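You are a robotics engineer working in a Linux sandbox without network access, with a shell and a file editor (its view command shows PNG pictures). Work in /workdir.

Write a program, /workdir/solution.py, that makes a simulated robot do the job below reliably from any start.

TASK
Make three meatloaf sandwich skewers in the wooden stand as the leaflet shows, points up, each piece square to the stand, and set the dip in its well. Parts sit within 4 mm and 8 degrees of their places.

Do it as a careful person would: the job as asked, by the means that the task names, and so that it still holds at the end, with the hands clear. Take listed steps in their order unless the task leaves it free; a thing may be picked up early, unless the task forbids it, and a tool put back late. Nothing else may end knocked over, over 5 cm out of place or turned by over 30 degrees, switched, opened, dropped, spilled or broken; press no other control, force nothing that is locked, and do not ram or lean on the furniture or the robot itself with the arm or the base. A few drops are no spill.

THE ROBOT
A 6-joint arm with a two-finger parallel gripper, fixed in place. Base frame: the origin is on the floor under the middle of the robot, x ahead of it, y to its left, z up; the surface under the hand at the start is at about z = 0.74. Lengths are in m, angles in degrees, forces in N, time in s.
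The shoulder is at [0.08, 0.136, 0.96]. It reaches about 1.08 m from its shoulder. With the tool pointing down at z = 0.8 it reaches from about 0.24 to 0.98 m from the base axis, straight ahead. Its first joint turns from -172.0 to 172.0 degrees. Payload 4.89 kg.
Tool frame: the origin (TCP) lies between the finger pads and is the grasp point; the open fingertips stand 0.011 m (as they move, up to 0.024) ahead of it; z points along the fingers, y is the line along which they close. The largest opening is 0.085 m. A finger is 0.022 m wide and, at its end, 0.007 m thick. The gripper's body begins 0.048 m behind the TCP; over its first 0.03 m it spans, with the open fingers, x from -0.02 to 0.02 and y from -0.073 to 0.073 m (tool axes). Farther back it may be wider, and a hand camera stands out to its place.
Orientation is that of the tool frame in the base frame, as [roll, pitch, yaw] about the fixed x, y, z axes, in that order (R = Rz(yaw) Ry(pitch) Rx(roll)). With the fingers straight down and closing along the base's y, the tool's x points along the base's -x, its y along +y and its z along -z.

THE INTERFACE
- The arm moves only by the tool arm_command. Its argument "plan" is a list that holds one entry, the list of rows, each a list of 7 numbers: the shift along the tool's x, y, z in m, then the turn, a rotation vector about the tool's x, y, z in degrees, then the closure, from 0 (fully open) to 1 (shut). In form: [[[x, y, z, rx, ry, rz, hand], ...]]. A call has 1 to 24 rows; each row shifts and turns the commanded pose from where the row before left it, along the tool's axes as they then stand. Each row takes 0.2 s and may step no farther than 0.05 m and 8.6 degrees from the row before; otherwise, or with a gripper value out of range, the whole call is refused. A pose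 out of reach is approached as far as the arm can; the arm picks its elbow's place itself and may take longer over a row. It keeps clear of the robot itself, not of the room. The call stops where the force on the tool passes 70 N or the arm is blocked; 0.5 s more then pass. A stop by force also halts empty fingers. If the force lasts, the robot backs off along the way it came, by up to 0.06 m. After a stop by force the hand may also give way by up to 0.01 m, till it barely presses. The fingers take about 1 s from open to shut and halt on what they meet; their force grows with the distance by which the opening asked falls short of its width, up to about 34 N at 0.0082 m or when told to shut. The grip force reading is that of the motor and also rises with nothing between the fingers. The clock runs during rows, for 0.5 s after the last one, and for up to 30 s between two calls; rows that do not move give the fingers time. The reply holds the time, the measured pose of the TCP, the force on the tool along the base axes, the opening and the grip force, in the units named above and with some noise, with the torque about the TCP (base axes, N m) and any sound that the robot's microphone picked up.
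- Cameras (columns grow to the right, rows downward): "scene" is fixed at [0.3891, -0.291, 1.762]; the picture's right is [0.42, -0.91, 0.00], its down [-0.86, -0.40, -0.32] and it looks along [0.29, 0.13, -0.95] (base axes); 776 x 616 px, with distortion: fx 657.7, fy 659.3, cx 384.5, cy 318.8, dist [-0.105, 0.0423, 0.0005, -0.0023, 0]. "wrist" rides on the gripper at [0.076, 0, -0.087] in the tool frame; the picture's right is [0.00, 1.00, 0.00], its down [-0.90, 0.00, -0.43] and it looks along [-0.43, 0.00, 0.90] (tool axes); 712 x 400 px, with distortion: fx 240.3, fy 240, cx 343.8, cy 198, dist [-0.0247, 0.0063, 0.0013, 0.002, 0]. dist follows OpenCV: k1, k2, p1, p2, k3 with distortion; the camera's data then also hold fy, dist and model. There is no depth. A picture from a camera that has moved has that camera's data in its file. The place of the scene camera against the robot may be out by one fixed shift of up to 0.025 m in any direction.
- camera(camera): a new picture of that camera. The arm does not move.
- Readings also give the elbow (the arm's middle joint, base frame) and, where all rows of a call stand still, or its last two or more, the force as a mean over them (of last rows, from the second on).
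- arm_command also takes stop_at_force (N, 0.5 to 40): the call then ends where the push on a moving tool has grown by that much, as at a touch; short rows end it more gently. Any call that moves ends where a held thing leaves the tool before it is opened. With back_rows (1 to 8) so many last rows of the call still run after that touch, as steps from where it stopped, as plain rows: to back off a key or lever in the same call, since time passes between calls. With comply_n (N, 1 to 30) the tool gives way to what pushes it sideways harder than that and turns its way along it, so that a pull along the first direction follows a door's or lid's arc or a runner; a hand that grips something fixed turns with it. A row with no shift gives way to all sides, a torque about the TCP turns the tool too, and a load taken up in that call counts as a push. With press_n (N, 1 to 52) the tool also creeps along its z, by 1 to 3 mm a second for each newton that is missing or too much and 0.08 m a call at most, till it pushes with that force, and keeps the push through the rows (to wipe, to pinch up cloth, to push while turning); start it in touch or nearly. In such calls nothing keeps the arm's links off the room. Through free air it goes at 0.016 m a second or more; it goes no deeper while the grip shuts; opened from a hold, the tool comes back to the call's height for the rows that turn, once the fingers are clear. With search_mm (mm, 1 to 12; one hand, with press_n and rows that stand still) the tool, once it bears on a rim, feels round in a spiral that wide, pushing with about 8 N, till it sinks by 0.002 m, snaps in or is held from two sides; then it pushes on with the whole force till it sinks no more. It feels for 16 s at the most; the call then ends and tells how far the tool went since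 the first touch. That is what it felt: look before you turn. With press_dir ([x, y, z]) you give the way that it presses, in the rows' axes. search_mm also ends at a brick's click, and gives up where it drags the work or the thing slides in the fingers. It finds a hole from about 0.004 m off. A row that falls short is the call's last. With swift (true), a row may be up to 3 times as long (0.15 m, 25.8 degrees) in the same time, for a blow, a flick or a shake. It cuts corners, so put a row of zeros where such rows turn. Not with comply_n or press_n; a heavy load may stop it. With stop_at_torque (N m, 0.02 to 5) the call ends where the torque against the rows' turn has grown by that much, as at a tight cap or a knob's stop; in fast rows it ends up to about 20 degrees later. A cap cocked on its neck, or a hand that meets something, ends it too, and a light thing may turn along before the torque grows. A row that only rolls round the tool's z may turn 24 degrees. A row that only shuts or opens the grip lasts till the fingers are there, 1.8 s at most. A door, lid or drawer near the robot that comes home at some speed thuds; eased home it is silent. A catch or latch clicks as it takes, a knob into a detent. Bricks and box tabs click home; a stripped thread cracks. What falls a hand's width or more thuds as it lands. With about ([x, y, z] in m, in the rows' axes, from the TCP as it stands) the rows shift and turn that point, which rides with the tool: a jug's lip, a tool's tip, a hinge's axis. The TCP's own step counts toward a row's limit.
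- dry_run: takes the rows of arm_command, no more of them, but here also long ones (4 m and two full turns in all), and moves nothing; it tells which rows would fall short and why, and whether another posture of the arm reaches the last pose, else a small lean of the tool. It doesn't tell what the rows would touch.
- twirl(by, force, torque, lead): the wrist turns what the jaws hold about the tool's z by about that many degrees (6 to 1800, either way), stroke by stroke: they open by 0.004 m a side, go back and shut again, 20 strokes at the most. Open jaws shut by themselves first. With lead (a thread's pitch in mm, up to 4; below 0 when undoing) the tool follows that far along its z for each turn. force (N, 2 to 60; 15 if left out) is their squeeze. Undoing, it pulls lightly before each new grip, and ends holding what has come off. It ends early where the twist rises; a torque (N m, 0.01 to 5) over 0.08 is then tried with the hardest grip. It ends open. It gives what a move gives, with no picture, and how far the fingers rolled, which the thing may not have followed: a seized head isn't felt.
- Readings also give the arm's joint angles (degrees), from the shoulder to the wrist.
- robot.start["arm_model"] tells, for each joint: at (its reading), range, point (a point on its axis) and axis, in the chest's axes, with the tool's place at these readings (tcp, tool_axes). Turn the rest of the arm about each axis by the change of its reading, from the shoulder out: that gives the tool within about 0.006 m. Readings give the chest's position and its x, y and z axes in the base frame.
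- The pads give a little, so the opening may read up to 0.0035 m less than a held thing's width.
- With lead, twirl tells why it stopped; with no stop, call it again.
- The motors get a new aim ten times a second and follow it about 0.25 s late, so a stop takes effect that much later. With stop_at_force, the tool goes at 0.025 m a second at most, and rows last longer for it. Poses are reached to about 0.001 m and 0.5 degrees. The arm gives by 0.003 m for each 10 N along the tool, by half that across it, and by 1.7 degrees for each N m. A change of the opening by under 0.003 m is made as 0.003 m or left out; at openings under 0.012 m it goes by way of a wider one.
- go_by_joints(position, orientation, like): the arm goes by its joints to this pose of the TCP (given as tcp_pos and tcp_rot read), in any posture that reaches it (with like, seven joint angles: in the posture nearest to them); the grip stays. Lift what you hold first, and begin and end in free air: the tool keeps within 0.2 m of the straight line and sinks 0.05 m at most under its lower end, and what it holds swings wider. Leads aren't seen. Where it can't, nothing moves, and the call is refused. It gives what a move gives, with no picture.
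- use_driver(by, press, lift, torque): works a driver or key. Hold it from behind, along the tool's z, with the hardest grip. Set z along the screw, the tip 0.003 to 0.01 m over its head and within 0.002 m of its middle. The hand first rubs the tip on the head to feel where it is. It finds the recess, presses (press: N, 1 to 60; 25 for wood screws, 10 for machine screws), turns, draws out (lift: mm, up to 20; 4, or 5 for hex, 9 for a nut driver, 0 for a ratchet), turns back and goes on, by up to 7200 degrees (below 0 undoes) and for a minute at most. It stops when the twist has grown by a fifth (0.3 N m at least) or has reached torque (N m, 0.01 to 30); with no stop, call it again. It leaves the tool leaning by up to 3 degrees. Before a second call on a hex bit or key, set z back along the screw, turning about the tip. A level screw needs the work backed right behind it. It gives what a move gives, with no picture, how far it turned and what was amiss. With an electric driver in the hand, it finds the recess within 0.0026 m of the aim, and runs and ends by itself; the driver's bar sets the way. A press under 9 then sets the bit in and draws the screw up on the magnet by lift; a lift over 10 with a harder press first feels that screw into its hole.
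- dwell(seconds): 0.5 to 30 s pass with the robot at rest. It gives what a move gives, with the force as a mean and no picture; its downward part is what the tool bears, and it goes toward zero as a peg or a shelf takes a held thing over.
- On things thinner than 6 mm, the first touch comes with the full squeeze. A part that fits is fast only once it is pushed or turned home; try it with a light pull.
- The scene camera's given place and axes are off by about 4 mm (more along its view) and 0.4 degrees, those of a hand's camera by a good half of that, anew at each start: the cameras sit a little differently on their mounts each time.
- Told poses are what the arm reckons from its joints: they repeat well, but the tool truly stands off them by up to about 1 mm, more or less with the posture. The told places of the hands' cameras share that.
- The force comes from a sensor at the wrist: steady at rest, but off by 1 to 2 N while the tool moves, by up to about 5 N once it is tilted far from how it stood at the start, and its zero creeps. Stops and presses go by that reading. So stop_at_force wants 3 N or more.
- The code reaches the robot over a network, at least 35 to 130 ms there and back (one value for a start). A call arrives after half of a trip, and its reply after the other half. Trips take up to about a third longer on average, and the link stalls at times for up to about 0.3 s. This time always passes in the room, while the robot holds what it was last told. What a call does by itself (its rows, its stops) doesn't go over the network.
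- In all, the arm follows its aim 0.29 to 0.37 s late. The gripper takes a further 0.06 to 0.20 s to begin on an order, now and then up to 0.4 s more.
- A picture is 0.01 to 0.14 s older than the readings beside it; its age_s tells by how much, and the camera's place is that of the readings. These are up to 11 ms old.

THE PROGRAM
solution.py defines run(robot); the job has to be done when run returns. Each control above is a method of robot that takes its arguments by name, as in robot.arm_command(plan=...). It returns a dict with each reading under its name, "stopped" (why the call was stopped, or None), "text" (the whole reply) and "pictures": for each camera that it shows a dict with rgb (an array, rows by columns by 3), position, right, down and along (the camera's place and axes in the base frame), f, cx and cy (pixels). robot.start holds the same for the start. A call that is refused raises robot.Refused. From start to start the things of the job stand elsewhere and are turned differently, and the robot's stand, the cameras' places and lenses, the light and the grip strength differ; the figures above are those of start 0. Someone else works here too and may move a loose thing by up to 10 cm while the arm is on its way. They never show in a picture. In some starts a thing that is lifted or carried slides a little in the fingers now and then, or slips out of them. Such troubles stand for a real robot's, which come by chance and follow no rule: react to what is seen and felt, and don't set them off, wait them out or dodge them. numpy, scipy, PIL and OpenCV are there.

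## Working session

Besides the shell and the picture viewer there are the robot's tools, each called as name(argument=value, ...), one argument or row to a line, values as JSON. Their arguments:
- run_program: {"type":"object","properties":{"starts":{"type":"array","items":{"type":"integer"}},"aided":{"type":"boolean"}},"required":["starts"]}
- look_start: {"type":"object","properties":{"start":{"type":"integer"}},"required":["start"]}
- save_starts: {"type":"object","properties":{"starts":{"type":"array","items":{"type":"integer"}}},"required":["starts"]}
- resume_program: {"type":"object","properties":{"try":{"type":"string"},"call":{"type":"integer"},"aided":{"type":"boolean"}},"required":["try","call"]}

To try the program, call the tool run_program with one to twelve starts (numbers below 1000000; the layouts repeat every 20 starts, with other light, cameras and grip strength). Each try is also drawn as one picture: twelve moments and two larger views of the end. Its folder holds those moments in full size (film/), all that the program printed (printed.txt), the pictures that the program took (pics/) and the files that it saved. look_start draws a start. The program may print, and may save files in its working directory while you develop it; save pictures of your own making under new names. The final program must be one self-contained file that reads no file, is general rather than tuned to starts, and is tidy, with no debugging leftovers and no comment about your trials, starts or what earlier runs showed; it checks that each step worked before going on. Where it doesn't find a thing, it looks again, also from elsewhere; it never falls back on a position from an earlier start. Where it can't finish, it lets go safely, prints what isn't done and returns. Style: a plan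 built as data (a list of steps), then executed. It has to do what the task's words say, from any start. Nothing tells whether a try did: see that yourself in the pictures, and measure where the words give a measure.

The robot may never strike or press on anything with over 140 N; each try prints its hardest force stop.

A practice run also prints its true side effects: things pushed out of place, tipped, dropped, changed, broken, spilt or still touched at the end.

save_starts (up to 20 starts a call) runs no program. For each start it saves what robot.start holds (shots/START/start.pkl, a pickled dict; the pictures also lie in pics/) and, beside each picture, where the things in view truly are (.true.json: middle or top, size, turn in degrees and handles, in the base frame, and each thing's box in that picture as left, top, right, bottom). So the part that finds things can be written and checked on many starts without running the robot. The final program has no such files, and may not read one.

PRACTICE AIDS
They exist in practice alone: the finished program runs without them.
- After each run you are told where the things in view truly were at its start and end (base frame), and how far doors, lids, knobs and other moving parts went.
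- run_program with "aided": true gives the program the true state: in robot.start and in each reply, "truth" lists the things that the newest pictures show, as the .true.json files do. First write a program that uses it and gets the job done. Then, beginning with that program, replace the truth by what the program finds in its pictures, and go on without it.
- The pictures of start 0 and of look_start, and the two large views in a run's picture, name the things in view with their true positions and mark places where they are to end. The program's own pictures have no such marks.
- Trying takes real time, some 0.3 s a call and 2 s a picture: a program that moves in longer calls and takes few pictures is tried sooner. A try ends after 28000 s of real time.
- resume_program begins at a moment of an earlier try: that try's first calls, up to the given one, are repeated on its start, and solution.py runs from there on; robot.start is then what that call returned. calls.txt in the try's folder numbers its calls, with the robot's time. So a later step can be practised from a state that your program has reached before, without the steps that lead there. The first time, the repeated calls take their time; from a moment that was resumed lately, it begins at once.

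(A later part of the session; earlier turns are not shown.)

run_program(
  starts=[31,33],
  aided=true,
)

```text
start 31: the program ran to its end; ended at 181 s after 134 calls; force stops 0; side effects: none; picture: runs/008_start31/film.png
truly, at the start (base frame, m): dip pot middle [0.542, -0.268, 0.771], turned -130.0 degrees; toast square middle [0.818, -0.115, 0.759], turned -84.0 degrees; toast square middle [0.705, 0.039, 0.759], turned -13.0 degrees; steel skewer middle [0.81, -0.181, 0.804], turned -90.0 degrees; meatloaf square middle [0.602, -0.442, 0.76], turned 81.0 degrees; tomato slice middle [0.737, -0.64, 0.745], turned -117.0 degrees; toast square middle [0.742, -0.065, 0.759], turned -102.0 degrees; toast square middle [0.776, 0.084, 0.759], turned -100.0 degrees; steel skewer middle [0.81, -0.226, 0.804], turned -90.0 degrees; meatloaf square middle [0.623, -0.27, 0.76], turned -172.0 degrees; cheese square middle [0.827, -0.628, 0.752], turned -160.0 degrees; toast square middle [0.806, -0.037, 0.759], turned -92.0 degrees; toast square middle [0.858, 0.028, 0.756], turned 175.0 degrees; steel skewer middle [0.81, -0.271, 0.804], turned -90.0 degrees; meatloaf square middle [0.702, -0.526, 0.76], turned -100.0 degrees; cucumber slice middle [0.628, -0.603, 0.757], turned 141.0 degrees
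truly, at the end (base frame, m): dip pot middle [0.542, -0.268, 0.771], turned -130.0 degrees; toast square middle [0.818, -0.115, 0.759], turned -84.0 degrees; toast square middle [0.705, 0.039, 0.759], turned -13.0 degrees; steel skewer middle [0.81, -0.181, 0.804], turned -90.0 degrees; meatloaf square middle [0.602, -0.442, 0.76], turned 81.0 degrees; tomato slice middle [0.737, -0.64, 0.745], turned -117.0 degrees; toast square middle [0.742, -0.065, 0.759], turned -102.0 degrees; toast square middle [0.776, 0.084, 0.759], turned -100.0 degrees; steel skewer middle [0.81, -0.226, 0.804], turned -90.0 degrees; meatloaf square middle [0.623, -0.27, 0.76], turned -172.0 degrees; cheese square middle [0.827, -0.628, 0.752], turned -160.0 degrees; toast square middle [0.806, -0.037, 0.759], turned -92.0 degrees; toast square middle [0.858, 0.028, 0.756], turned 175.0 degrees; steel skewer middle [0.81, -0.271, 0.804], turned -90.0 degrees; meatloaf square middle [0.702, -0.526, 0.76], turned -100.0 degrees; cucumber slice middle [0.628, -0.603, 0.757], turned 141.0 degrees
   . 21 stand [ 0.7098 -0.2538  0.7757] -0.03701312629327717 [ 4.6535 -2.8288 -0.6648] [ 0.0449 -0.026  -0.0142]
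   . 38 rack [ 0.1009  0.028  -0.004 ] 0.4678559624131807 [np.float64(0.283755504781511)] 19
   . 57 inspect tomato [ 0.7369 -0.6395  0.7494]
   . 62 inspect cheese [ 0.8272 -0.6277  0.7564]
   . 66 inspect cucumber [ 0.628  -0.6018  0.7614]
   . 70 inspect meatloaf [ 0.702  -0.5249  0.7674]
   . 74 inspect meatloaf [ 0.602  -0.4407  0.7677]
   . 78 inspect meatloaf [ 0.9208 -0.4156  0.8217]
   . 82 inspect meatloaf [ 0.8101 -0.269   0.7755]
   . 86 inspect meatloaf [ 0.6228 -0.2687  0.7682]
   . 90 inspect dip [ 0.5423 -0.2663  0.7889]
   . 94 inspect meatloaf [ 0.9192 -0.1232  0.8226]
   . 98 inspect toast [ 0.8178 -0.114   0.7662]
   . 102 inspect toast [ 0.7418 -0.0639  0.7663]
   . 106 inspect toast [ 0.8057 -0.036   0.7663]
   . 110 inspect toast [0.8604 0.0288 0.7631]
   . 114 inspect toast [0.7047 0.0401 0.7663]
   . 118 inspect toast [0.7757 0.0847 0.7666]
   . 122 inspect meatloaf [0.9144 0.1785 0.7566]
   . 126 inspect meatloaf [0.8879 0.1815 0.7494]
   . 130 inspect meatloaf [0.8423 0.1887 0.772 ]

start 33: the program ran to its end; ended at 201 s after 143 calls; force stops 0; side effects: none; picture: runs/008_start33/film.png
truly, at the start (base frame, m): dip pot middle [0.501, -0.387, 0.771], turned -3.0 degrees; toast square middle [0.537, 0.017, 0.759], turned -172.0 degrees; toast square middle [0.592, 0.149, 0.758], turned -86.0 degrees; steel skewer middle [0.76, -0.131, 0.804], turned -90.0 degrees; meatloaf square middle [0.522, -0.202, 0.76], turned 69.0 degrees; tomato slice middle [0.792, -0.579, 0.745], turned -175.0 degrees; toast square middle [0.666, 0.026, 0.759], turned -9.0 degrees; toast square middle [0.805, 0.12, 0.757], turned -5.0 degrees; steel skewer middle [0.76, -0.176, 0.804], turned -90.0 degrees; meatloaf square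 middle [0.577, -0.436, 0.76], turned 65.0 degrees; cheese square middle [0.759, -0.301, 0.757], turned -7.0 degrees; toast square middle [0.762, -0.024, 0.759], turned 67.0 degrees; toast square middle [0.553, -0.051, 0.759], turned 93.0 degrees; steel skewer middle [0.76, -0.221, 0.804], turned -90.0 degrees; meatloaf square middle [0.659, -0.428, 0.76], turned 24.0 degrees; cucumber slice middle [0.591, -0.644, 0.745], turned 133.0 degrees
truly, at the end (base frame, m): dip pot middle [0.501, -0.387, 0.771], turned -3.0 degrees; toast square middle [0.537, 0.017, 0.759], turned -172.0 degrees; toast square middle [0.592, 0.149, 0.758], turned -86.0 degrees; steel skewer middle [0.76, -0.131, 0.804], turned -90.0 degrees; meatloaf square middle [0.522, -0.202, 0.76], turned 69.0 degrees; tomato slice middle [0.792, -0.579, 0.745], turned -175.0 degrees; toast square middle [0.666, 0.026, 0.759], turned -9.0 degrees; toast square middle [0.805, 0.12, 0.757], turned -5.0 degrees; steel skewer middle [0.76, -0.176, 0.804], turned -90.0 degrees; meatloaf square middle [0.577, -0.436, 0.76], turned 65.0 degrees; cheese square middle [0.759, -0.301, 0.757], turned -7.0 degrees; toast square middle [0.762, -0.024, 0.759], turned 67.0 degrees; toast square middle [0.553, -0.051, 0.759], turned 93.0 degrees; steel skewer middle [0.76, -0.221, 0.804], turned -90.0 degrees; meatloaf square middle [0.659, -0.428, 0.76], turned 24.0 degrees; cucumber slice middle [0.591, -0.644, 0.745], turned 133.0 degrees
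   . 21 stand [ 0.6598 -0.2044  0.7757] -0.05573474072322081 [-0.3724  0.5321  2.3324] [ 0.1226 -0.2024  0.0131]
   . 38 rack [ 0.1005  0.029  -0.004 ] 0.480614454988527 [np.float64(0.3675436152185917)] 21
   . 57 inspect cucumber [ 0.5907 -0.644   0.7502]
   . 62 inspect tomato [ 0.7907 -0.5785  0.7504]
   . 66 inspect meatloaf [ 0.5768 -0.4357  0.768 ]
   . 70 inspect meatloaf [ 0.6585 -0.4277  0.768 ]
   . 74 inspect dip [ 0.5009 -0.3867  0.7889]
   . 78 inspect cheese [ 0.7587 -0.3009  0.7617]
   . 82 inspect meatloaf [ 0.7601 -0.2199  0.7752]
   . 86 inspect meatloaf [ 0.5216 -0.2016  0.7676]
   . 90 inspect meatloaf [ 1.0396 -0.2007  0.7536]
   . 95 inspect meatloaf [ 0.7601 -0.1751  0.7752]
   . 99 inspect meatloaf [ 0.7596 -0.1307  0.774 ]
   . 103 inspect toast [ 0.5525 -0.0505  0.7656]
   . 107 inspect meatloaf [ 0.8761 -0.0285  0.8229]
   . 111 inspect toast [ 0.7617 -0.0236  0.7655]
   . 115 inspect toast [0.5367 0.0174 0.7657]
   . 119 inspect toast [0.6657 0.0265 0.7654]
   . 123 inspect toast [0.8074 0.1202 0.763 ]
   . 127 inspect toast [0.5916 0.1525 0.7642]
   . 131 inspect meatloaf [0.8416 0.2208 0.7778]
   . 135 inspect meatloaf [0.8966 0.233  0.7833]
   . 139 inspect meatloaf [0.8407 0.2337 0.7452]
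```

```bash
cd /workdir && ls -la . src w runs && cat src/a_head.py src/b_view.py
```

```text
.:
total 84
drwxr-xr-x  8 agent agent  4096 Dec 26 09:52 .
drwxr-xr-x 22 root  root   4096 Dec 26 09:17 ..
drwxr-xr-x  2 agent agent  4096 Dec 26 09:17 pics
drwxr-xr-x 19 agent agent  4096 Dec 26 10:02 runs
drwxr-xr-x 22 agent agent  4096 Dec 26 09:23 shots
-rw-r--r--  1 agent agent 51963 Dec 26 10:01 solution.py
drwxr-xr-x  2 agent agent  4096 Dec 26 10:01 src
drwxr-xr-x  3 agent agent  4096 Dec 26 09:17 start0
drwxr-xr-x  2 agent agent  4096 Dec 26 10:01 w

runs:
total 76
drwxr-xr-x 19 agent agent 4096 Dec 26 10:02 .
drwxr-xr-x  8 agent agent 4096 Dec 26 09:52 ..
drwxr-xr-x  3 agent agent 4096 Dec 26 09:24 002_start12
drwxr-xr-x  4 agent agent 4096 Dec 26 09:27 003_start0
drwxr-xr-x  4 agent agent 4096 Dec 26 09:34 004_start0
drwxr-xr-x  4 agent agent 4096 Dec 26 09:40 005_start0
drwxr-xr-x  4 agent agent 4096 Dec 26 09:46 006_start20
drwxr-xr-x  4 agent agent 4096 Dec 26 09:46 006_start21
drwxr-xr-x  4 agent agent 4096 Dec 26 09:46 006_start22
drwxr-xr-x  4 agent agent 4096 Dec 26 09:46 006_start23
drwxr-xr-x  4 agent agent 4096 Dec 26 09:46 006_start24
drwxr-xr-x  4 agent agent 4096 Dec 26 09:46 006_start25
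drwxr-xr-x  4 agent agent 4096 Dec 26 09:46 006_start26
drwxr-xr-x  4 agent agent 4096 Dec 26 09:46 006_start27
drwxr-xr-x  4 agent agent 4096 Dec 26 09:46 006_start28
drwxr-xr-x  4 agent agent 4096 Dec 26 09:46 006_start29
drwxr-xr-x  4 agent agent 4096 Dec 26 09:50 007_start0
drwxr-xr-x  4 agent agent 4096 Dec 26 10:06 008_start31
drwxr-xr-x  4 agent agent 4096 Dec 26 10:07 008_start33

src:
total 68
drwxr-xr-x 2 agent agent  4096 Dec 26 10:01 .
drwxr-xr-x 8 agent agent  4096 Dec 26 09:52 ..
-rw-r--r-- 1 agent agent  5391 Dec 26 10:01 a_head.py
-rw-r--r-- 1 agent agent  5840 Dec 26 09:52 b_view.py
-rw-r--r-- 1 agent agent 10990 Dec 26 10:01 c_stand.py
-rw-r--r-- 1 agent agent 11357 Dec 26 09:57 d_things.py
-rw-r--r-- 1 agent agent  7921 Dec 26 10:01 e_hand.py
-rw-r--r-- 1 agent agent  9411 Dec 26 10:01 f_job.py

w:
total 17644
drwxr-xr-x 2 agent agent    4096 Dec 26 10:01 .
drwxr-xr-x 8 agent agent    4096 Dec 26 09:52 ..
-rw-r--r-- 1 agent agent  967095 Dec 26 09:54 a.png
-rw-r--r-- 1 agent agent 1511275 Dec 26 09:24 b.png
-rw-r--r-- 1 agent agent    1825 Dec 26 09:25 base.py
-rw-r--r-- 1 agent agent      48 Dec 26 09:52 build.sh
-rw-r--r-- 1 agent agent    2692 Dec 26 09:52 cal.pkl
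-rw-r--r-- 1 agent agent     583 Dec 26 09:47 data.py
-rw-r--r-- 1 agent agent     588 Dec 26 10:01 dev.py
-rw-r--r-- 1 agent agent  185508 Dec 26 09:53 feat.pkl
-rw-r--r-- 1 agent agent    2788 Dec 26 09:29 geo.py
-rw-r--r-- 1 agent agent 1172025 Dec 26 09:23 leaf0.png
-rw-r--r-- 1 agent agent 2817606 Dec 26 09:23 m0.png
-rw-r--r-- 1 agent agent 2812313 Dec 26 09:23 m1.png
-rw-r--r-- 1 agent agent 2790225 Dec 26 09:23 m2.png
-rw-r--r-- 1 agent agent 2873034 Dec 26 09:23 m3.png
-rw-r--r-- 1 agent agent 2808918 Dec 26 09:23 m4.png
-rw-r--r-- 1 agent agent     595 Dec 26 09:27 mont.py
-rw-r--r-- 1 agent agent    1111 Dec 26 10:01 replay.py
-rw-r--r-- 1 agent agent   50910 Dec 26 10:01 sol.py
-rw-r--r-- 1 agent agent     814 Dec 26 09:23 stats.py
-rw-r--r-- 1 agent agent     850 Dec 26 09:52 t_cal.py
-rw-r--r-- 1 agent agent    2010 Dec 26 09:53 t_feat.py
-rw-r--r-- 1 agent agent    2788 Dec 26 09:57 t_things.py
"""Make three meatloaf sandwich skewers in the wooden stand and set the dip in its well.

The job is the list PLAN near the end of the file; run() works through it.  Every place
comes from the hand camera, whose mounting is first calibrated on the holes of the stand.
Lengths are in metres, forces in newtons and angles in degrees.
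"""
from dataclasses import dataclass, field

import cv2
import numpy as np
from scipy import ndimage, optimize
from scipy.spatial.transform import Rotation


# --------------------------------------------------------------------------- the parts

@dataclass(frozen=True)
class Kind:
    """A sort of loose part: its measures, the hue of its top and how many there are."""
    name: str
    width: float
    height: float
    is_round: bool
    hue: tuple          # log(red / green), log(blue / green)
    count: int


TOAST = Kind("toast", 0.046, 0.014, False, (0.26, -0.55), 6)
MEATLOAF = Kind("meatloaf", 0.045, 0.016, False, (0.30, -0.22), 3)
CHEESE = Kind("cheese", 0.047, 0.010, False, (0.24, -1.05), 1)
TOMATO = Kind("tomato", 0.046, 0.010, True, (0.95, -0.38), 1)
CUCUMBER = Kind("cucumber", 0.044, 0.010, True, (-0.11, -0.38), 1)
DIP = Kind("dip", 0.0446, 0.038, True, (1.20, -0.20), 1)
FOODS = (TOAST, MEATLOAF, CHEESE, TOMATO, CUCUMBER)

TABLE_Z = 0.74                      # first guess only; heights are measured from the stand
BOARD_THICKNESS = 0.012
FOOD_HOLE = 0.007
DIP_RIM = 0.0208                    # radius of the middle of the pot's rim
SKEWER_LENGTH = 0.105
SKEWER_RADIUS = 0.0021
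SKEWER_POINT = 0.008
SKEWER_LEAN = 0.045                 # largest slope that the play of a hole allows
STAND_SIZE = np.array([0.084, 0.300, 0.024])
STAND_HOLE = 0.005
STAND_HOLE_DEPTH = 0.020
STAND_HOLES = (0.112, 0.040, -0.032)    # along the stand from its middle, as on the leaflet
STAND_WELL = -0.108
WELL_RADIUS = 0.0233
WELL_DEPTH = 0.020
RACK_SIZE = np.array([0.024, 0.126, 0.020])
RACK_PITCH = 0.045

UP = np.array([0.0, 0.0, 1.0])


def dbg(*a): pass


class Trouble(Exception):
    """A step could not be done."""


# --------------------------------------------------------------------------- geometry

def turn(axis, degrees):
    return Rotation.from_euler(axis, degrees, degrees=True).as_matrix()


def tipped(lean):
    """The rotation by a horizontal rotation vector, in radians."""
    return Rotation.from_rotvec([lean[0], lean[1], 0.0]).as_matrix()


def pointing_down(yaw, pitch=0.0):
    """Tool axes with the fingers down; at yaw 0 the camera is on the robot's side."""
    return turn("z", yaw) @ turn("y", 180.0 + pitch)


def wrap(degrees, period=360.0):
    return (degrees + period / 2) % period - period / 2


def unit(vector):
    return vector / np.linalg.norm(vector, axis=-1, keepdims=True)


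def at_height(point, z):
    return np.array([point[0], point[1], z])


def flat_distance(a, b):
    return float(np.hypot(a[0] - b[0], a[1] - b[1]))


def circle(radius, count=24):
    angles = np.arange(count) * 2 * np.pi / count
    return radius * np.column_stack([np.cos(angles), np.sin(angles), np.zeros(count)])


def plane_grid(middle, half, step):
    """Points of a level rectangle; rows run along x and columns along y."""
    xs, ys = (np.arange(-round(h / step), round(h / step) + 1) * step for h in half)
    return np.stack(np.broadcast_arrays(xs[:, None], ys[None, :], 0.0), -1) + middle


@dataclass
class Block:
    """A box or an upright cylinder, placed by the middle of its top face."""
    top: np.ndarray
    axes: np.ndarray
    size: np.ndarray
    is_round: bool = False
    kind: Kind = None

    @classmethod
    def of(cls, kind, top, axes=None):
        size = np.array([kind.width, kind.width, kind.height])
        return cls(np.array(top, float), np.eye(3) if axes is None else axes, size, kind.is_round, kind)

    @property
    def middle(self):
        return self.top - self.axes[:, 2] * self.size[2] / 2

    @property
    def yaw(self):
        return float(np.degrees(np.arctan2(self.axes[1, 0], self.axes[0, 0])))

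    @property
    def tilt(self):
        return float(np.degrees(np.arccos(np.clip(self.axes[2, 2], -1, 1))))

    def point(self, x=0.0, y=0.0, z=0.0):
        return self.top + self.axes @ [x, y, z]

    def local(self, points):
        return (points - self.top) @ self.axes

    def surface(self, spacing=0.006):
        """Points on the block's sides."""
        ring = circle(1.0, 32)
        ring /= 1.0 if self.is_round else np.abs(ring).max(1, keepdims=True)
        depths = np.linspace(0, self.size[2], 2 + int(self.size[2] / spacing))
        return self.top + (ring * self.size / 2 - depths[:, None, None] * UP).reshape(-1, 3) @ self.axes.T

    def beside(self, points):
        """Signed distance of points from the block's outline, in the plane of its top."""
        local = self.local(points)[..., :2]
        if self.is_round:
            return np.linalg.norm(local, axis=-1) - self.size[0] / 2
        out = np.abs(local) - self.size[:2] / 2
        return np.linalg.norm(np.maximum(out, 0), axis=-1) + np.minimum(out.max(-1), 0)

    def distance(self, points):
        """Signed distance of points from the block."""
        side = self.beside(points)
        over = np.abs(self.local(points)[..., 2] + self.size[2] / 2) - self.size[2] / 2
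        return np.hypot(np.maximum(side, 0), np.maximum(over, 0)) + np.minimum(np.maximum(side, over), 0)


# --------------------------------------------------------------------------- pictures

class View:
    """A picture of the hand camera with its geometry and a correction of its mounting."""

    def __init__(self, picture, mount=np.zeros(6), hand=()):
        self.rgb = np.asarray(picture["rgb"], np.float32)
        told = np.column_stack([picture[name] for name in ("right", "down", "along")])
        self.told_axes = Rotation.from_matrix(told).as_matrix()
        self.told_position = np.array(picture["position"], float)
        self.focal = np.array([picture["f"], picture.get("fy", picture["f"])])
        self.principal = np.array([picture["cx"], picture["cy"]])
        self.dist = np.array(picture.get("dist", np.zeros(5)), float)
        self.remount(mount)
        self.clear = np.ones(self.rgb.shape[:2], np.float32)
        for corners in hand:
            self.cover(corners)

    def remount(self, mount):
        self.position = self.told_position + self.told_axes @ mount[:3]
        self.axes = self.told_axes @ Rotation.from_rotvec(mount[3:]).as_matrix()

    def cover(self, corners):
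        """Mark what a convex body hides."""
        hull = cv2.convexHull(np.round(self.pixels(corners)).astype(np.int32))
        cv2.fillConvexPoly(self.clear, hull, 0.0)
        cv2.polylines(self.clear, [hull], True, 0.0, 7)

    def pixels(self, points):
        local = (points - self.position) @ self.axes
        x, y = (np.clip(local[..., i] / np.maximum(local[..., 2], 1e-3), -2.5, 2.5) for i in (0, 1))
        k1, k2, p1, p2, k3 = self.dist
        r2 = x * x + y * y
        radial = 1 + r2 * (k1 + r2 * (k2 + r2 * k3))
        bent = np.stack([x * radial + 2 * p1 * x * y + p2 * (r2 + 2 * x * x),
                         y * radial + p1 * (r2 + 2 * y * y) + 2 * p2 * x * y], -1)
        return bent * self.focal + self.principal

    def ray(self, pixel):
        matrix = np.array([[self.focal[0], 0, self.principal[0]], [0, self.focal[1], self.principal[1]], [0, 0, 1]])
        ideal = cv2.undistortPoints(np.array([[pixel]], float), matrix, self.dist)[0, 0]
        return unit(self.axes @ [*ideal, 1.0])

    def slide(self, point, anchor, normal=UP):
        """Where the line of sight through a point meets the plane through an anchor."""
        sight = point - self.position
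        return self.position + sight * ((anchor - self.position) @ normal) / (sight @ normal)

    def _sample(self, image, points, border):
        pixels = self.pixels(points).astype(np.float32)
        table = pixels.reshape(len(pixels), -1, 2)
        values = cv2.remap(image, table, None, cv2.INTER_LINEAR, borderMode=border)
        return values.reshape(pixels.shape[:-1] + image.shape[2:])

    def colours(self, points):
        return self._sample(self.rgb, points, cv2.BORDER_REPLICATE)

    def sees(self, points):
        return self._sample(self.clear, points, cv2.BORDER_CONSTANT) > 0.99


def hue_of(colours):
    logs = np.log(colours + 4.0)
    return np.stack([logs[..., 0] - logs[..., 1], logs[..., 2] - logs[..., 1]], -1)


def blueness(colours):
    """From 0 on wood and food to 1 on the board."""
    ratio = (colours[..., 2] + 4.0) / (colours[..., 0] + 4.0)
    return np.clip((ratio - 0.75) / 0.2, 0, 1)


def peaks(score, floor, reach):
    """Indices of the local maxima above a floor, the highest first."""
    found = np.argwhere((score == ndimage.maximum_filter(score, reach)) & (score > floor))
    return [tuple(index) for index in sorted(found, key=lambda index: -score[tuple(index)])]


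def ring_extreme(image, radius, pick, count=12):
    """For each cell, the least or greatest value on a ring of cells round it."""
    shifts = np.round(circle(radius, count)[:, :2]).astype(int)
    return pick([np.roll(image, shift, (0, 1)) for shift in shifts], axis=0)


def find_dots(view, grid, diameter, floor=0.22):
    """Dark dots of about the given diameter on a level grid of points."""
    step = grid[1, 0, 0] - grid[0, 0, 0]
    light = np.log(view.colours(grid).max(-1) + 8.0)
    light = ndimage.gaussian_filter(light, 0.2 * diameter / step)
    depth = ring_extreme(light, 1.2 * diameter / step, np.min) - light
    depth *= ndimage.minimum_filter(view.sees(grid), round(3 * diameter / step), mode="constant")
    return [grid[index] for index in peaks(depth, floor, round(2 * diameter / step))]


def centre_dot(view, point, diameter, axes=np.eye(3)):
    """The exact middle of the dark dot near a point, in the plane of the axes; None if there is none."""
    patch = plane_grid(np.zeros(3), (1.3 * diameter,) * 2, diameter / 20) @ axes.T
    radius = np.linalg.norm(patch, axis=-1) / diameter
    for _ in range(3):
        light = view.colours(point + patch).max(-1)
        ground = np.median(light[(radius > 1.0) & (radius < 1.3)])
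        dark = np.percentile(light[radius < 0.9], 5)
        if dark > 0.8 * ground:
            return None
        level = (ground - light) / (ground - dark)
        labels, _ = ndimage.label((level > 0.3) & (radius < 1.0))
        sizes = np.bincount(labels.ravel())[1:]
        weight = np.clip((level - 0.3) / 0.3, 0, 1) * (labels == 1 + sizes.argmax())
        point = point + (patch * weight[..., None]).sum((0, 1)) / weight.sum()
    share = weight.sum() / (radius < 0.5).sum()
    return point if 0.4 < share < 2.6 and view.sees(point + circle(0.7 * diameter, 8) @ axes.T).all() else None


def triangulate(sightings):
    """The point nearest to lines of sight, given as (view, point), and its largest miss."""
    across = [np.eye(3) - np.outer(*[unit(point - view.position)] * 2) for view, point in sightings]
    origins = [view.position for view, _ in sightings]
    point = np.linalg.solve(sum(across), sum(a @ o for a, o in zip(across, origins)))
    return point, max(np.linalg.norm(a @ (point - o)) for a, o in zip(across, origins))
```

```bash
cd /workdir && cat src/c_stand.py
```

```text
# --------------------------------------------------------------------------- the fixed things

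def find_stand(view):
    """The stand as a brown rectangle on the blue board, roughly; None if it is not in view."""
    step = 0.004
    top_z = TABLE_Z + BOARD_THICKNESS + STAND_SIZE[2]
    grid = plane_grid(at_height(view.position, top_z), (0.6, 0.6), step)
    seen = view.sees(grid)
    blue = np.where(seen, blueness(view.colours(grid)), 0.5).astype(np.float32)
    patch = plane_grid(np.zeros(3), (0.19, 0.19), step)
    best, stand = 0.6, None
    for yaw in range(-90, 90, 2):
        block = Block(np.zeros(3), turn("z", yaw), STAND_SIZE)
        beside = block.beside(patch)
        inside, band = beside < -0.004, (beside > 0.006) & (beside < 0.022)
        score = cv2.filter2D(blue, -1, (band / band.sum() - inside / inside.sum()).astype(np.float32))
        index = np.unravel_index(score.argmax(), score.shape)
        if score[index] > best:
            best, stand = score[index], Block(grid[index], block.axes, STAND_SIZE)
    return stand


def stand_holes(stand):
    return np.array([stand.point(y=y) for y in STAND_HOLES])


def stand_from_holes(holes):
    along = unit(at_height(holes[0] - holes[-1], 0.0))
    axes = np.column_stack([np.cross(along, UP), along, UP])
    return Block(holes.mean(0) - along * np.mean(STAND_HOLES), axes, STAND_SIZE)


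def orient_stand(view, rough):
    """The stand placed by its three holes, which also tell the end with the well; None if not seen."""
    dots = find_dots(view, plane_grid(rough.top, (0.17, 0.17), 0.001), STAND_HOLE, floor=0.12)
    best, stand = 0.002, None
    for flip in (0, 180):
        guess = stand_holes(Block(rough.top, rough.axes @ turn("z", flip), STAND_SIZE))
        near = [[dot for dot in dots if flat_distance(dot, hole) < 0.014] for hole in guess]
        for holes in (np.array([a, b, c]) for a in near[0] for b in near[1] for c in near[2]):
            miss = np.linalg.norm(holes[0] + holes[2] - 2 * holes[1]) / 2
            if miss < best:
                best, stand = miss, stand_from_holes(holes)
    return stand


def calibrate(views, stand):
    """Fit the camera's mounting and the stand's place to the holes as seen in several views."""
    marks = list(stand_holes(stand))
    sizes = [STAND_HOLE] * 3
    for sighting in spot_foods(views[0], stand.top[2] - STAND_SIZE[2]):
        if 0.02 < stand.beside(sighting.point) < 0.15:
            marks.append(sighting.point)
            sizes.append(FOOD_HOLE)
    seen = []
    for view in views:
        for index, (mark, size) in enumerate(zip(marks, sizes)):
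            dots = find_dots(view, plane_grid(mark, (0.022, 0.022), 0.001), size)
            dot = centre_dot(view, dots[0], size) if dots else None
            if dot is not None and unit(view.position - dot)[2] > 0.5:
                seen.append((view, index, view.pixels(dot)))
    if min(sum(index == hole for _, index, _ in seen) for hole in range(3)) < 3:
        return None

    def unpack(x):
        placed = Block(x[6:9], turn("z", np.degrees(x[9])), STAND_SIZE)
        return x[:6], placed, np.vstack([stand_holes(placed), x[10:].reshape(-1, 3)])

    def misses(x):
        mount, _, points = unpack(x)
        for view in views:
            view.remount(mount)
        in_pictures = [view.pixels(points[index]) - pixel for view, index, pixel in seen]
        return np.concatenate(in_pictures + [mount[:3] / 0.02, mount[3:] / 0.03, x[10:] - start[10:]])

    start = np.concatenate([np.zeros(6), stand.top, [np.radians(stand.yaw)], *marks[3:]])
    fit = optimize.least_squares(misses, start, x_scale=0.001, loss="cauchy", f_scale=0.5)
    if np.median(np.abs(misses(fit.x)[:2 * len(seen)])) > 0.6:
        return None
    return unpack(fit.x)[:2]


def find_board(views, stand):
    """The blue board, from the straight edges between blue and wood round the stand."""
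    step = 0.001
    grid = plane_grid(stand.point(z=-STAND_SIZE[2]), (0.36, 0.62), 0.003)
    blue = sum(view.sees(grid) * (blueness(view.colours(grid)) - 0.5) for view in views) > 0
    labels, _ = ndimage.label(ndimage.binary_opening(blue, iterations=3))
    board = labels == 1 + np.bincount(labels.ravel(), minlength=2)[1:].argmax()
    if board.sum() * 0.003 ** 2 < 0.08:
        return None
    (x, y), size, yaw = cv2.minAreaRect(np.float32(grid[board][:, :2] * 1000))
    middle, size = np.array([x / 1000, y / 1000, grid[0, 0, 2]]), np.array(size) / 1000
    offsets = np.arange(-0.04, 0.02, step)

    def edge(axes, axis, sign):
        lengthwise = np.linspace(-0.45, 0.45, 80)[:, None, None] * size[1 - axis] * axes[:, 1 - axis]
        points = middle + lengthwise + sign * (size[axis] / 2 + offsets[:, None]) * axes[:, axis]
        seen = np.array([view.sees(points).all(1) for view in views])
        blue = np.array([blueness(view.colours(points)) for view in views])[seen].reshape(-1, len(offsets))
        drop = -ndimage.gaussian_filter1d(blue, 1.5, axis=1, order=1).sum(0)
        return drop.max(), sign * (size[axis] / 2 + offsets[drop.argmax()])

    def sides(axes):
        return np.array([[edge(axes, axis, sign) for sign in (-1, 1)] for axis in (0, 1)])

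    axes = max((turn("z", yaw + more) for more in np.arange(-3, 3.1, 0.25)), key=lambda a: sides(a)[..., 0].sum())
    limits = sides(axes)[..., 1]
    return Block(middle + axes[:, :2] @ limits.mean(1), axes, np.array([*np.ptp(limits, axis=1), BOARD_THICKNESS]))


class Clutter:
    """Whatever stands beside the board and is not a part, such as the leaflet, taken as a steep mound."""
    STEP = 0.004
    SLOPE = 0.35

    def __init__(self, views, board, things):
        self.table_z = board.top[2] - BOARD_THICKNESS
        grid = plane_grid(at_height(board.top, self.table_z), (0.40, 0.60), self.STEP)
        self.corner = grid[0, 0, :2]
        beside = board.beside(grid)
        looks, wood = np.zeros(grid.shape[:2]), np.zeros(grid.shape[:2], bool)
        for view in views:
            seen = view.sees(grid)
            hue = hue_of(view.colours(grid))
            fringe = seen & (beside > 0.01) & (beside < 0.035)
            if fringe.sum() > 200:
                wood |= seen & (np.linalg.norm(hue - np.median(hue[fringe], 0), axis=-1) < 0.13)
                looks += seen
        other = (looks > 0) & ~ndimage.binary_opening(wood) & (beside > 0.008)
        for thing in things:
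            other &= thing.beside(grid) > 0.008
        other = ndimage.binary_opening(other, iterations=2)
        self.gap = (ndimage.distance_transform_edt(~other) - ndimage.distance_transform_edt(other)) * self.STEP

    def distance(self, points):
        cells = np.moveaxis((points[..., :2] - self.corner) / self.STEP, -1, 0)
        gap = ndimage.map_coordinates(self.gap, cells, order=1, mode="nearest")
        return gap + self.SLOPE * (points[..., 2] - self.table_z)


# --------------------------------------------------------------------------- the skewers

@dataclass
class Shaft:
    """A standing skewer: a point of its axis inside the hole, its slope and how clearly it showed."""
    pivot: np.ndarray
    slope: np.ndarray
    contrast: float = 0.0

    def at(self, z):
        return at_height(self.pivot[:2] + self.slope * (z - self.pivot[2]), z)


def find_rack(views, stand, board):
    """The rack, from the row of three thin upright lines that stand in it; None if they are not seen."""
    step = 0.002
    reach = np.abs(stand.axes.T @ board.axes) @ board.size / 2
    grid = plane_grid(np.zeros(3), reach[:2], step) @ stand.axes.T + board.top
    total, looks = np.zeros(grid.shape[:2]), np.zeros(grid.shape[:2])
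    for view in views:
        sight = (grid - view.position) * [1, 1, 0]
        aside = 0.0045 * np.cross(unit(sight + 1e-9), UP)
        ridge = []
        for height in np.linspace(RACK_SIZE[2] + 0.008, 0.085, 7):
            left, mid, right = (np.log(view.colours(grid + UP * height + k * aside) + 8.0) for k in (-1, 0, 1))
            rise = np.minimum(left - mid, right - mid).clip(0) + np.minimum(mid - left, mid - right).clip(0)
            ridge.append(np.sqrt(np.minimum(rise.max(-1), 0.4)))
        good = view.sees(grid + UP * 0.03) & view.sees(grid + UP * 0.085) & (np.linalg.norm(sight, axis=-1) > 0.08)
        total += good * np.log(ndimage.maximum_filter(np.mean(ridge, 0), 2) + 0.05)
        looks += good
    line = (np.exp(total / np.maximum(looks, 1)) - 0.05) * (looks > 2) * (stand.beside(grid) > 0.008)
    row = np.min([ndimage.shift(line, (0, k * RACK_PITCH / step), order=1) for k in (-1, 0, 1)], axis=0)
    index = np.unravel_index(row.argmax(), row.shape)
    if row[index] < 0.2:
        return None
    rack = Block(grid[index] + UP * RACK_SIZE[2], stand.axes, RACK_SIZE); rack.score = row[index]; rack.second=[row[i] for i in peaks(row,0,15)[1:2]]
    return rack


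def fit_shaft(views, pivot, low, high, play):
    """Fit the two edges of a standing skewer between two heights, its pivot within play of the given one."""
    step = 0.0002
    offsets = np.arange(-75, 76) * step
    heights = np.arange(low, high, 0.0015)
    shifts = plane_grid(np.zeros(3), (play, play), 0.0004).reshape(-1, 1, 3)
    slopes = plane_grid(np.zeros(3), (SKEWER_LEAN,) * 2, 0.003).reshape(-1, 3)
    slopes = slopes[None, np.linalg.norm(slopes, axis=1) <= SKEWER_LEAN] + UP
    ends = [pivot + shifts + slopes * (z - pivot[2]) for z in (low, high)]
    share = np.linspace(0, 1, len(heights))[:, None, None]
    lines = np.arange(len(offsets))[:, None] * (1 - share) + np.arange(len(offsets)) * share
    scores = []
    for view in views:
        ahead = unit(at_height(pivot - view.position, 0.0))
        aside = np.cross(ahead, UP)
        strip = at_height(pivot, 0.0) + heights[:, None, None] * UP + offsets[:, None] * aside
        seen = view.sees(strip)[:, 40:-40].all(1)
        if seen.mean() < 0.5:
            continue
        light = np.log(view.colours(strip) + 8.0)
        slope = ndimage.gaussian_filter(light, (1.0, 1.5, 0), order=(0, 1, 0), mode="nearest")
        edge = np.linalg.norm(slope, axis=-1) / step * 0.001
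        edge = edge / (edge + 0.3)
        left, right = (ndimage.shift(edge, (0, k * SKEWER_RADIUS / step), order=1) for k in (-1, 1))
        pair = np.sqrt(left * right)
        table = np.mean([np.interp(lines[i], np.arange(len(offsets)), pair[i]) for i in np.flatnonzero(seen)], 0)
        cells = []
        for end in ends:
            sight = end - view.position
            cells.append((sight @ aside) * ((pivot - view.position) @ ahead) / (sight @ ahead) / step + 75)
        scores.append(ndimage.map_coordinates(table, cells, order=1) - np.median(table))
    if len(scores) < 2:
        return Shaft(pivot, np.zeros(2))
    score = np.mean(scores, 0)
    i, j = np.unravel_index(score.argmax(), score.shape)
    sh = Shaft(pivot + shifts[i, 0], slopes[0, j, :2], float(np.median([s[i, j] for s in scores]))); sh.all=[s[i,j] for s in scores]; sh.best=[s.max() for s in scores]
    return sh
```

```bash
cd /workdir && cat src/d_things.py
```

```text
# --------------------------------------------------------------------------- the loose things

@dataclass
class Sighting:
    """The hole of a piece in one view, with the look of the face round it."""
    view: View
    point: np.ndarray
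    hue: np.ndarray
    mottle: float


def ground_in_view(view, z, step):
    """A level grid under the camera, and where the view on it is steep enough to judge."""
    height = view.position[2] - z
    grid = plane_grid(at_height(view.position, z), (height, height), step)
    good = view.sees(grid) & (np.linalg.norm(grid - at_height(view.position, z), axis=-1) < 1.1 * height)
    rows, columns = np.flatnonzero(good.any(1)), np.flatnonzero(good.any(0))
    return grid[rows[0]:rows[-1] + 1, columns[0]:columns[-1] + 1]


def face_look(view, top, axes=np.eye(3)):
    """The hue of a piece's face, how it changes round the hole, and how mottled it is."""
    disc = top + np.stack([circle(radius, 32) for radius in (0.009, 0.0115, 0.014)], 1) @ axes.T
    colours = view.colours(disc)
    hues = hue_of(colours)
    hue = np.median(hues, (0, 1))
    uneven = np.percentile(np.linalg.norm(hues.mean(1) - hue, axis=-1), 85)
    green = np.log(colours[..., 1] + 8.0)
    mottle = np.median(np.abs(green - (np.roll(green, 2, 0) + np.roll(green, -2, 0)) / 2))
    return hue, uneven, mottle


def hue_miss(hue, kind):
    """How unlike a kind's hue this is; a warmer or colder light counts less, and so does a deeper colour."""
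    miss = hue - kind.hue
    deeper = unit(np.array(kind.hue))
    if np.linalg.norm(kind.hue) > 0.9:
        miss = miss - deeper * (miss @ deeper) * (1.0 if miss @ deeper > 0 else 0.4)
    warmer = unit(np.array([0.83, -0.55]))
    return float(np.linalg.norm(miss - 0.5 * warmer * (miss @ warmer)))


def spot_foods(view, board_z):
    """Pierced pieces in one view: a dark dot in an evenly coloured face."""
    found = []
    for dot in find_dots(view, ground_in_view(view, board_z + 0.012, 0.001), FOOD_HOLE):
        hue, uneven, mottle = face_look(view, dot)
        if uneven < 0.15 + 0.3 * np.linalg.norm(hue) ** 2 and min(hue_miss(hue, kind) for kind in FOODS) < 0.3:
            dot = centre_dot(view, dot, FOOD_HOLE)
            if dot is not None:
                found.append(Sighting(view, dot, hue, mottle))
    return found


def match_holes(sightings, board_z):
    """Group sightings of the same hole; gives (point, sightings) for each hole."""
    def agrees(sighting, point):
        gap = np.linalg.norm(sighting.view.slide(sighting.point, point) - point)
        return gap < 0.008 * np.linalg.norm(point - sighting.view.position)

    groups = []
    for index, a in enumerate(sightings):
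        for b in sightings[:index]:
            apart = unit(a.point - a.view.position) @ unit(b.point - b.view.position) < np.cos(np.radians(12))
            if a.view is not b.view and apart and flat_distance(a.point, b.point) < 0.08:
                point, _ = triangulate([(a.view, a.point), (b.view, b.point)])
                if -0.008 < point[2] - board_z < 0.075 and agrees(a, point):
                    group = [s for s in sightings if agrees(s, point)]
                    groups.append(group)
    holes, used = [], set()
    for group in sorted(groups, key=len, reverse=True):
        if len(group) > 1 and not used & set(map(id, group)):
            used |= set(map(id, group))
            holes.append((triangulate([(s.view, s.point) for s in group])[0], group))
    return holes


def outline(kind):
    """Points on the upper edge of a piece, in runs of four, and the outward direction at each."""
    if kind.is_round:
        outward = circle(1.0, 48)
        return (outward * kind.width / 2).reshape(-1, 4, 3), outward.reshape(-1, 4, 3)
    outward = np.repeat(circle(1.0, 4), 12, 0)
    lengthwise = np.cross(UP, outward) * np.tile(np.linspace(-0.42, 0.42, 12), 4)[:, None]
    return ((outward / 2 + lengthwise) * kind.width).reshape(-1, 4, 3), outward.reshape(-1, 4, 3)


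def edge_support(views, kind, tops, axes):
    """How well the pictures show a piece's edges, from 0 to 1, for each of a stack of poses."""
    rim, outward = outline(kind)
    rim, outward = (np.einsum("nij,rkj->nrki", axes, v) for v in (rim - 0.0004 * outward, outward))
    normal = axes[:, None, None, :, 2]
    upper = rim + tops[:, None, None] - 0.0004 * normal
    total = weights = 0.0
    for view in views:
        sight = unit(upper - view.position)
        across = unit(np.cross(np.cross(normal, outward), sight))
        across *= 0.9 * np.linalg.norm(tops[0] - view.position) / view.focal[0]
        facing = np.clip(-(sight * outward).sum(-1).mean(-1) / 0.15, 0, 1)
        for points, weight in ((upper, 1 - 0.6 * facing), (upper - normal * (kind.height - 0.0008), 0.6 * facing)):
            jump = np.log((view.colours(points + across) + 8.0) / (view.colours(points - across) + 8.0))
            jump = np.linalg.norm(jump.mean(2), axis=-1)
            weight = weight * view.sees(points).all(-1)
            total = total + (weight * jump / (jump + 0.25)).sum(-1)
            weights = weights + weight.sum(-1)
    return total / np.maximum(weights, 1e-6)


def climb(score, start, steps, rounds=12):
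    """Raise a score, which takes a stack of parameter rows, by trying steps that shrink."""
    moves = np.stack(np.meshgrid(*[(0, -1, 1)] * len(start)), -1).reshape(-1, len(start))
    best, steps = np.array(start, float), np.array(steps, float)
    for _ in range(rounds):
        values = score(best + moves * steps)
        best = best + moves[values.argmax()] * steps
        if values.argmax() == 0:
            steps = steps / 2
    return best, float(values.max())


def leaning_axes(rows):
    """Axes for rows of (yaw, lean about x, lean about y), in degrees."""
    lean = Rotation.from_rotvec(np.column_stack([rows[:, 1:], np.zeros(len(rows))]), degrees=True)
    return (lean * Rotation.from_euler("z", rows[:, :1], degrees=True)).as_matrix()


def fit_piece(views, kind, top, may_lie_flat):
    """The pose of a piece whose hole is at top, and the support that its edges give."""
    def score(rows):
        return edge_support(views, kind, np.tile(top, (len(rows), 1)), leaning_axes(rows))

    yaws = [0.0] if kind.is_round else np.arange(0.0, 90.0, 4.0)
    spin = 0.0 if kind.is_round else 2.0
    rows = np.array([(yaw, 0, 0) for yaw in yaws])
    flat = climb(score, rows[score(rows).argmax()], (spin, 0, 0), 5)
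    rows = np.array([(yaw, *lean[:2]) for yaw in yaws for tilt in (8, 15, 22, 29, 37) for lean in circle(tilt, 2 + tilt // 2)])
    leaning = max((climb(score, row, (spin, 3, 3), 8) for row in rows[np.argsort(-score(rows))[:3]]), key=lambda fit: fit[1])
    is_flat = may_lie_flat and (np.hypot(*leaning[0][1:]) < 8 or leaning[1] < 1.1 * flat[1])
    row, support = flat if is_flat else leaning
    b = Block.of(kind, top, leaning_axes(row[None])[0]); b.dbg=(flat[1],leaning[1],np.hypot(*leaning[0][1:]),may_lie_flat)
    return b, support


def find_foods(views, board, stand, wanted=lambda point: True):
    """The loose pieces that at least two of the views show, each with its kind and pose."""
    board_z = board.top[2]
    found = []
    for top, group in match_holes([s for view in views for s in spot_foods(view, board_z)], board_z):
        if min(flat_distance(top, hole) for hole in stand_holes(stand)) < 0.008 or not wanted(top):
            continue
        hue = max((s.hue for s in group), key=np.linalg.norm)
        nearest = sorted((s.view for s in group), key=lambda view: np.linalg.norm(view.position - top))[:3]
        fits = []
        for kind in FOODS:
            if hue_miss(hue, kind) < min(hue_miss(hue, other) for other in FOODS) + 0.1:
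                rests = min(abs(top[2] - kind.height - z) for z in (board_z, board_z - BOARD_THICKNESS, stand.top[2]))
                thing, support = fit_piece(nearest, kind, top, rests < 0.003)
                thing.support=support; thing.hue=hue; thing.mottle=np.mean([s.mottle for s in group]); thing.miss=hue_miss(hue,kind)
                fits.append((support - hue_miss(hue, kind), support, thing))
        _, support, thing = max(fits, key=lambda fit: fit[0])
        if support > 0.2:
            found.append(thing)
    return found


def rim_support(views, tops, axes):
    """How well the pictures show the pot's white rim, from 0 to 1, for each of a stack of poses."""
    outward = np.einsum("nij,kj->nki", axes, circle(1.0, 32))
    total = weights = 0.0
    for view in views:
        reach = max(0.0028, 2.2 * np.linalg.norm(tops[0] - view.position) / view.focal[0])
        inner, rim, outer = (np.log(view.colours(tops[:, None] + outward * (DIP_RIM + k * reach)) + 8.0) for k in (-1, 0, 1))
        step_in = (rim - inner)[..., 1:].mean(-1).clip(0)
        step_out = (rim - outer).max(-1).clip(0)
        seen = view.sees(tops[:, None] + outward * DIP_RIM)
        total = total + (seen * (0.6 * step_in / (step_in + 0.4) + 0.4 * step_out / (step_out + 0.2))).sum(-1)
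        weights = weights + seen.sum(-1)
    return total / np.maximum(weights, 24)


def fit_pot(views, guess):
    """The pose of the pot whose rim is near a guess, and the support that the rim gives."""
    def score(rows):
        return rim_support(views, rows[:, :3], leaning_axes(np.column_stack([np.zeros(len(rows)), rows[:, 3:]])))

    fits = []
    for lean in (np.zeros(3), *circle(18.0, 6)):
        rows = np.array([(*point, *lean[:2]) for dz in np.arange(-0.012, 0.013, 0.004)
                         for point in plane_grid(guess + UP * dz, (0.012, 0.012), 0.002).reshape(-1, 3)])
        fits.append(climb(score, rows[score(rows).argmax()], (0.001, 0.001, 0.002, 5, 5)))
    row, support = max(fits, key=lambda fit: fit[1])
    tilt=np.hypot(*row[3:])
    if np.hypot(*row[3:]) < 6:
        row, support = climb(score, (*row[:3], 0, 0), (0.0005, 0.0005, 0.0005, 0, 0), 6)
    b=Block.of(DIP, row[:3], leaning_axes(np.array([[0, *row[3:]]]))[0]); b.support=support; b.dbg=tilt
    return b, support


def find_pot(views, board, foods):
    """The pot as a red disc inside a white rim; None if the views do not show it."""
    step = 0.002
    rim_z = board.top[2] + DIP.height - 0.004
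    guesses = []
    for view in views:
        grid = ground_in_view(view, rim_z - 0.006, step)
        red = np.clip((hue_of(view.colours(grid))[..., 0] - 0.5) / 0.3, 0, 1) * view.sees(grid)
        red = ndimage.gaussian_filter(red, 0.008 / step)
        for index in peaks(red, 0.3, 15):
            if all(flat_distance(view.slide(grid[index], food.top), food.top) > 0.02 for food in foods):
                guesses.append((red[index], grid[index]))
    best, pot, tried = 0.3, None, []
    for _, guess in sorted(guesses, key=lambda guess: -guess[0]):
        if len(tried) < 4 and all(flat_distance(guess, other) > 0.02 for other in tried):
            tried.append(guess)
            guess = at_height(np.mean([g for _, g in guesses if flat_distance(g, guess) < 0.02], 0), rim_z)
            showing = [view for view in views if view.sees(guess + circle(0.02, 8)).all()]
            showing = sorted(showing, key=lambda view: np.linalg.norm(view.position - guess))[:3]
            if len(showing) > 1:
                thing, support = fit_pot(showing, guess)
                if support > best:
                    best, pot = support, thing
    return pot
```

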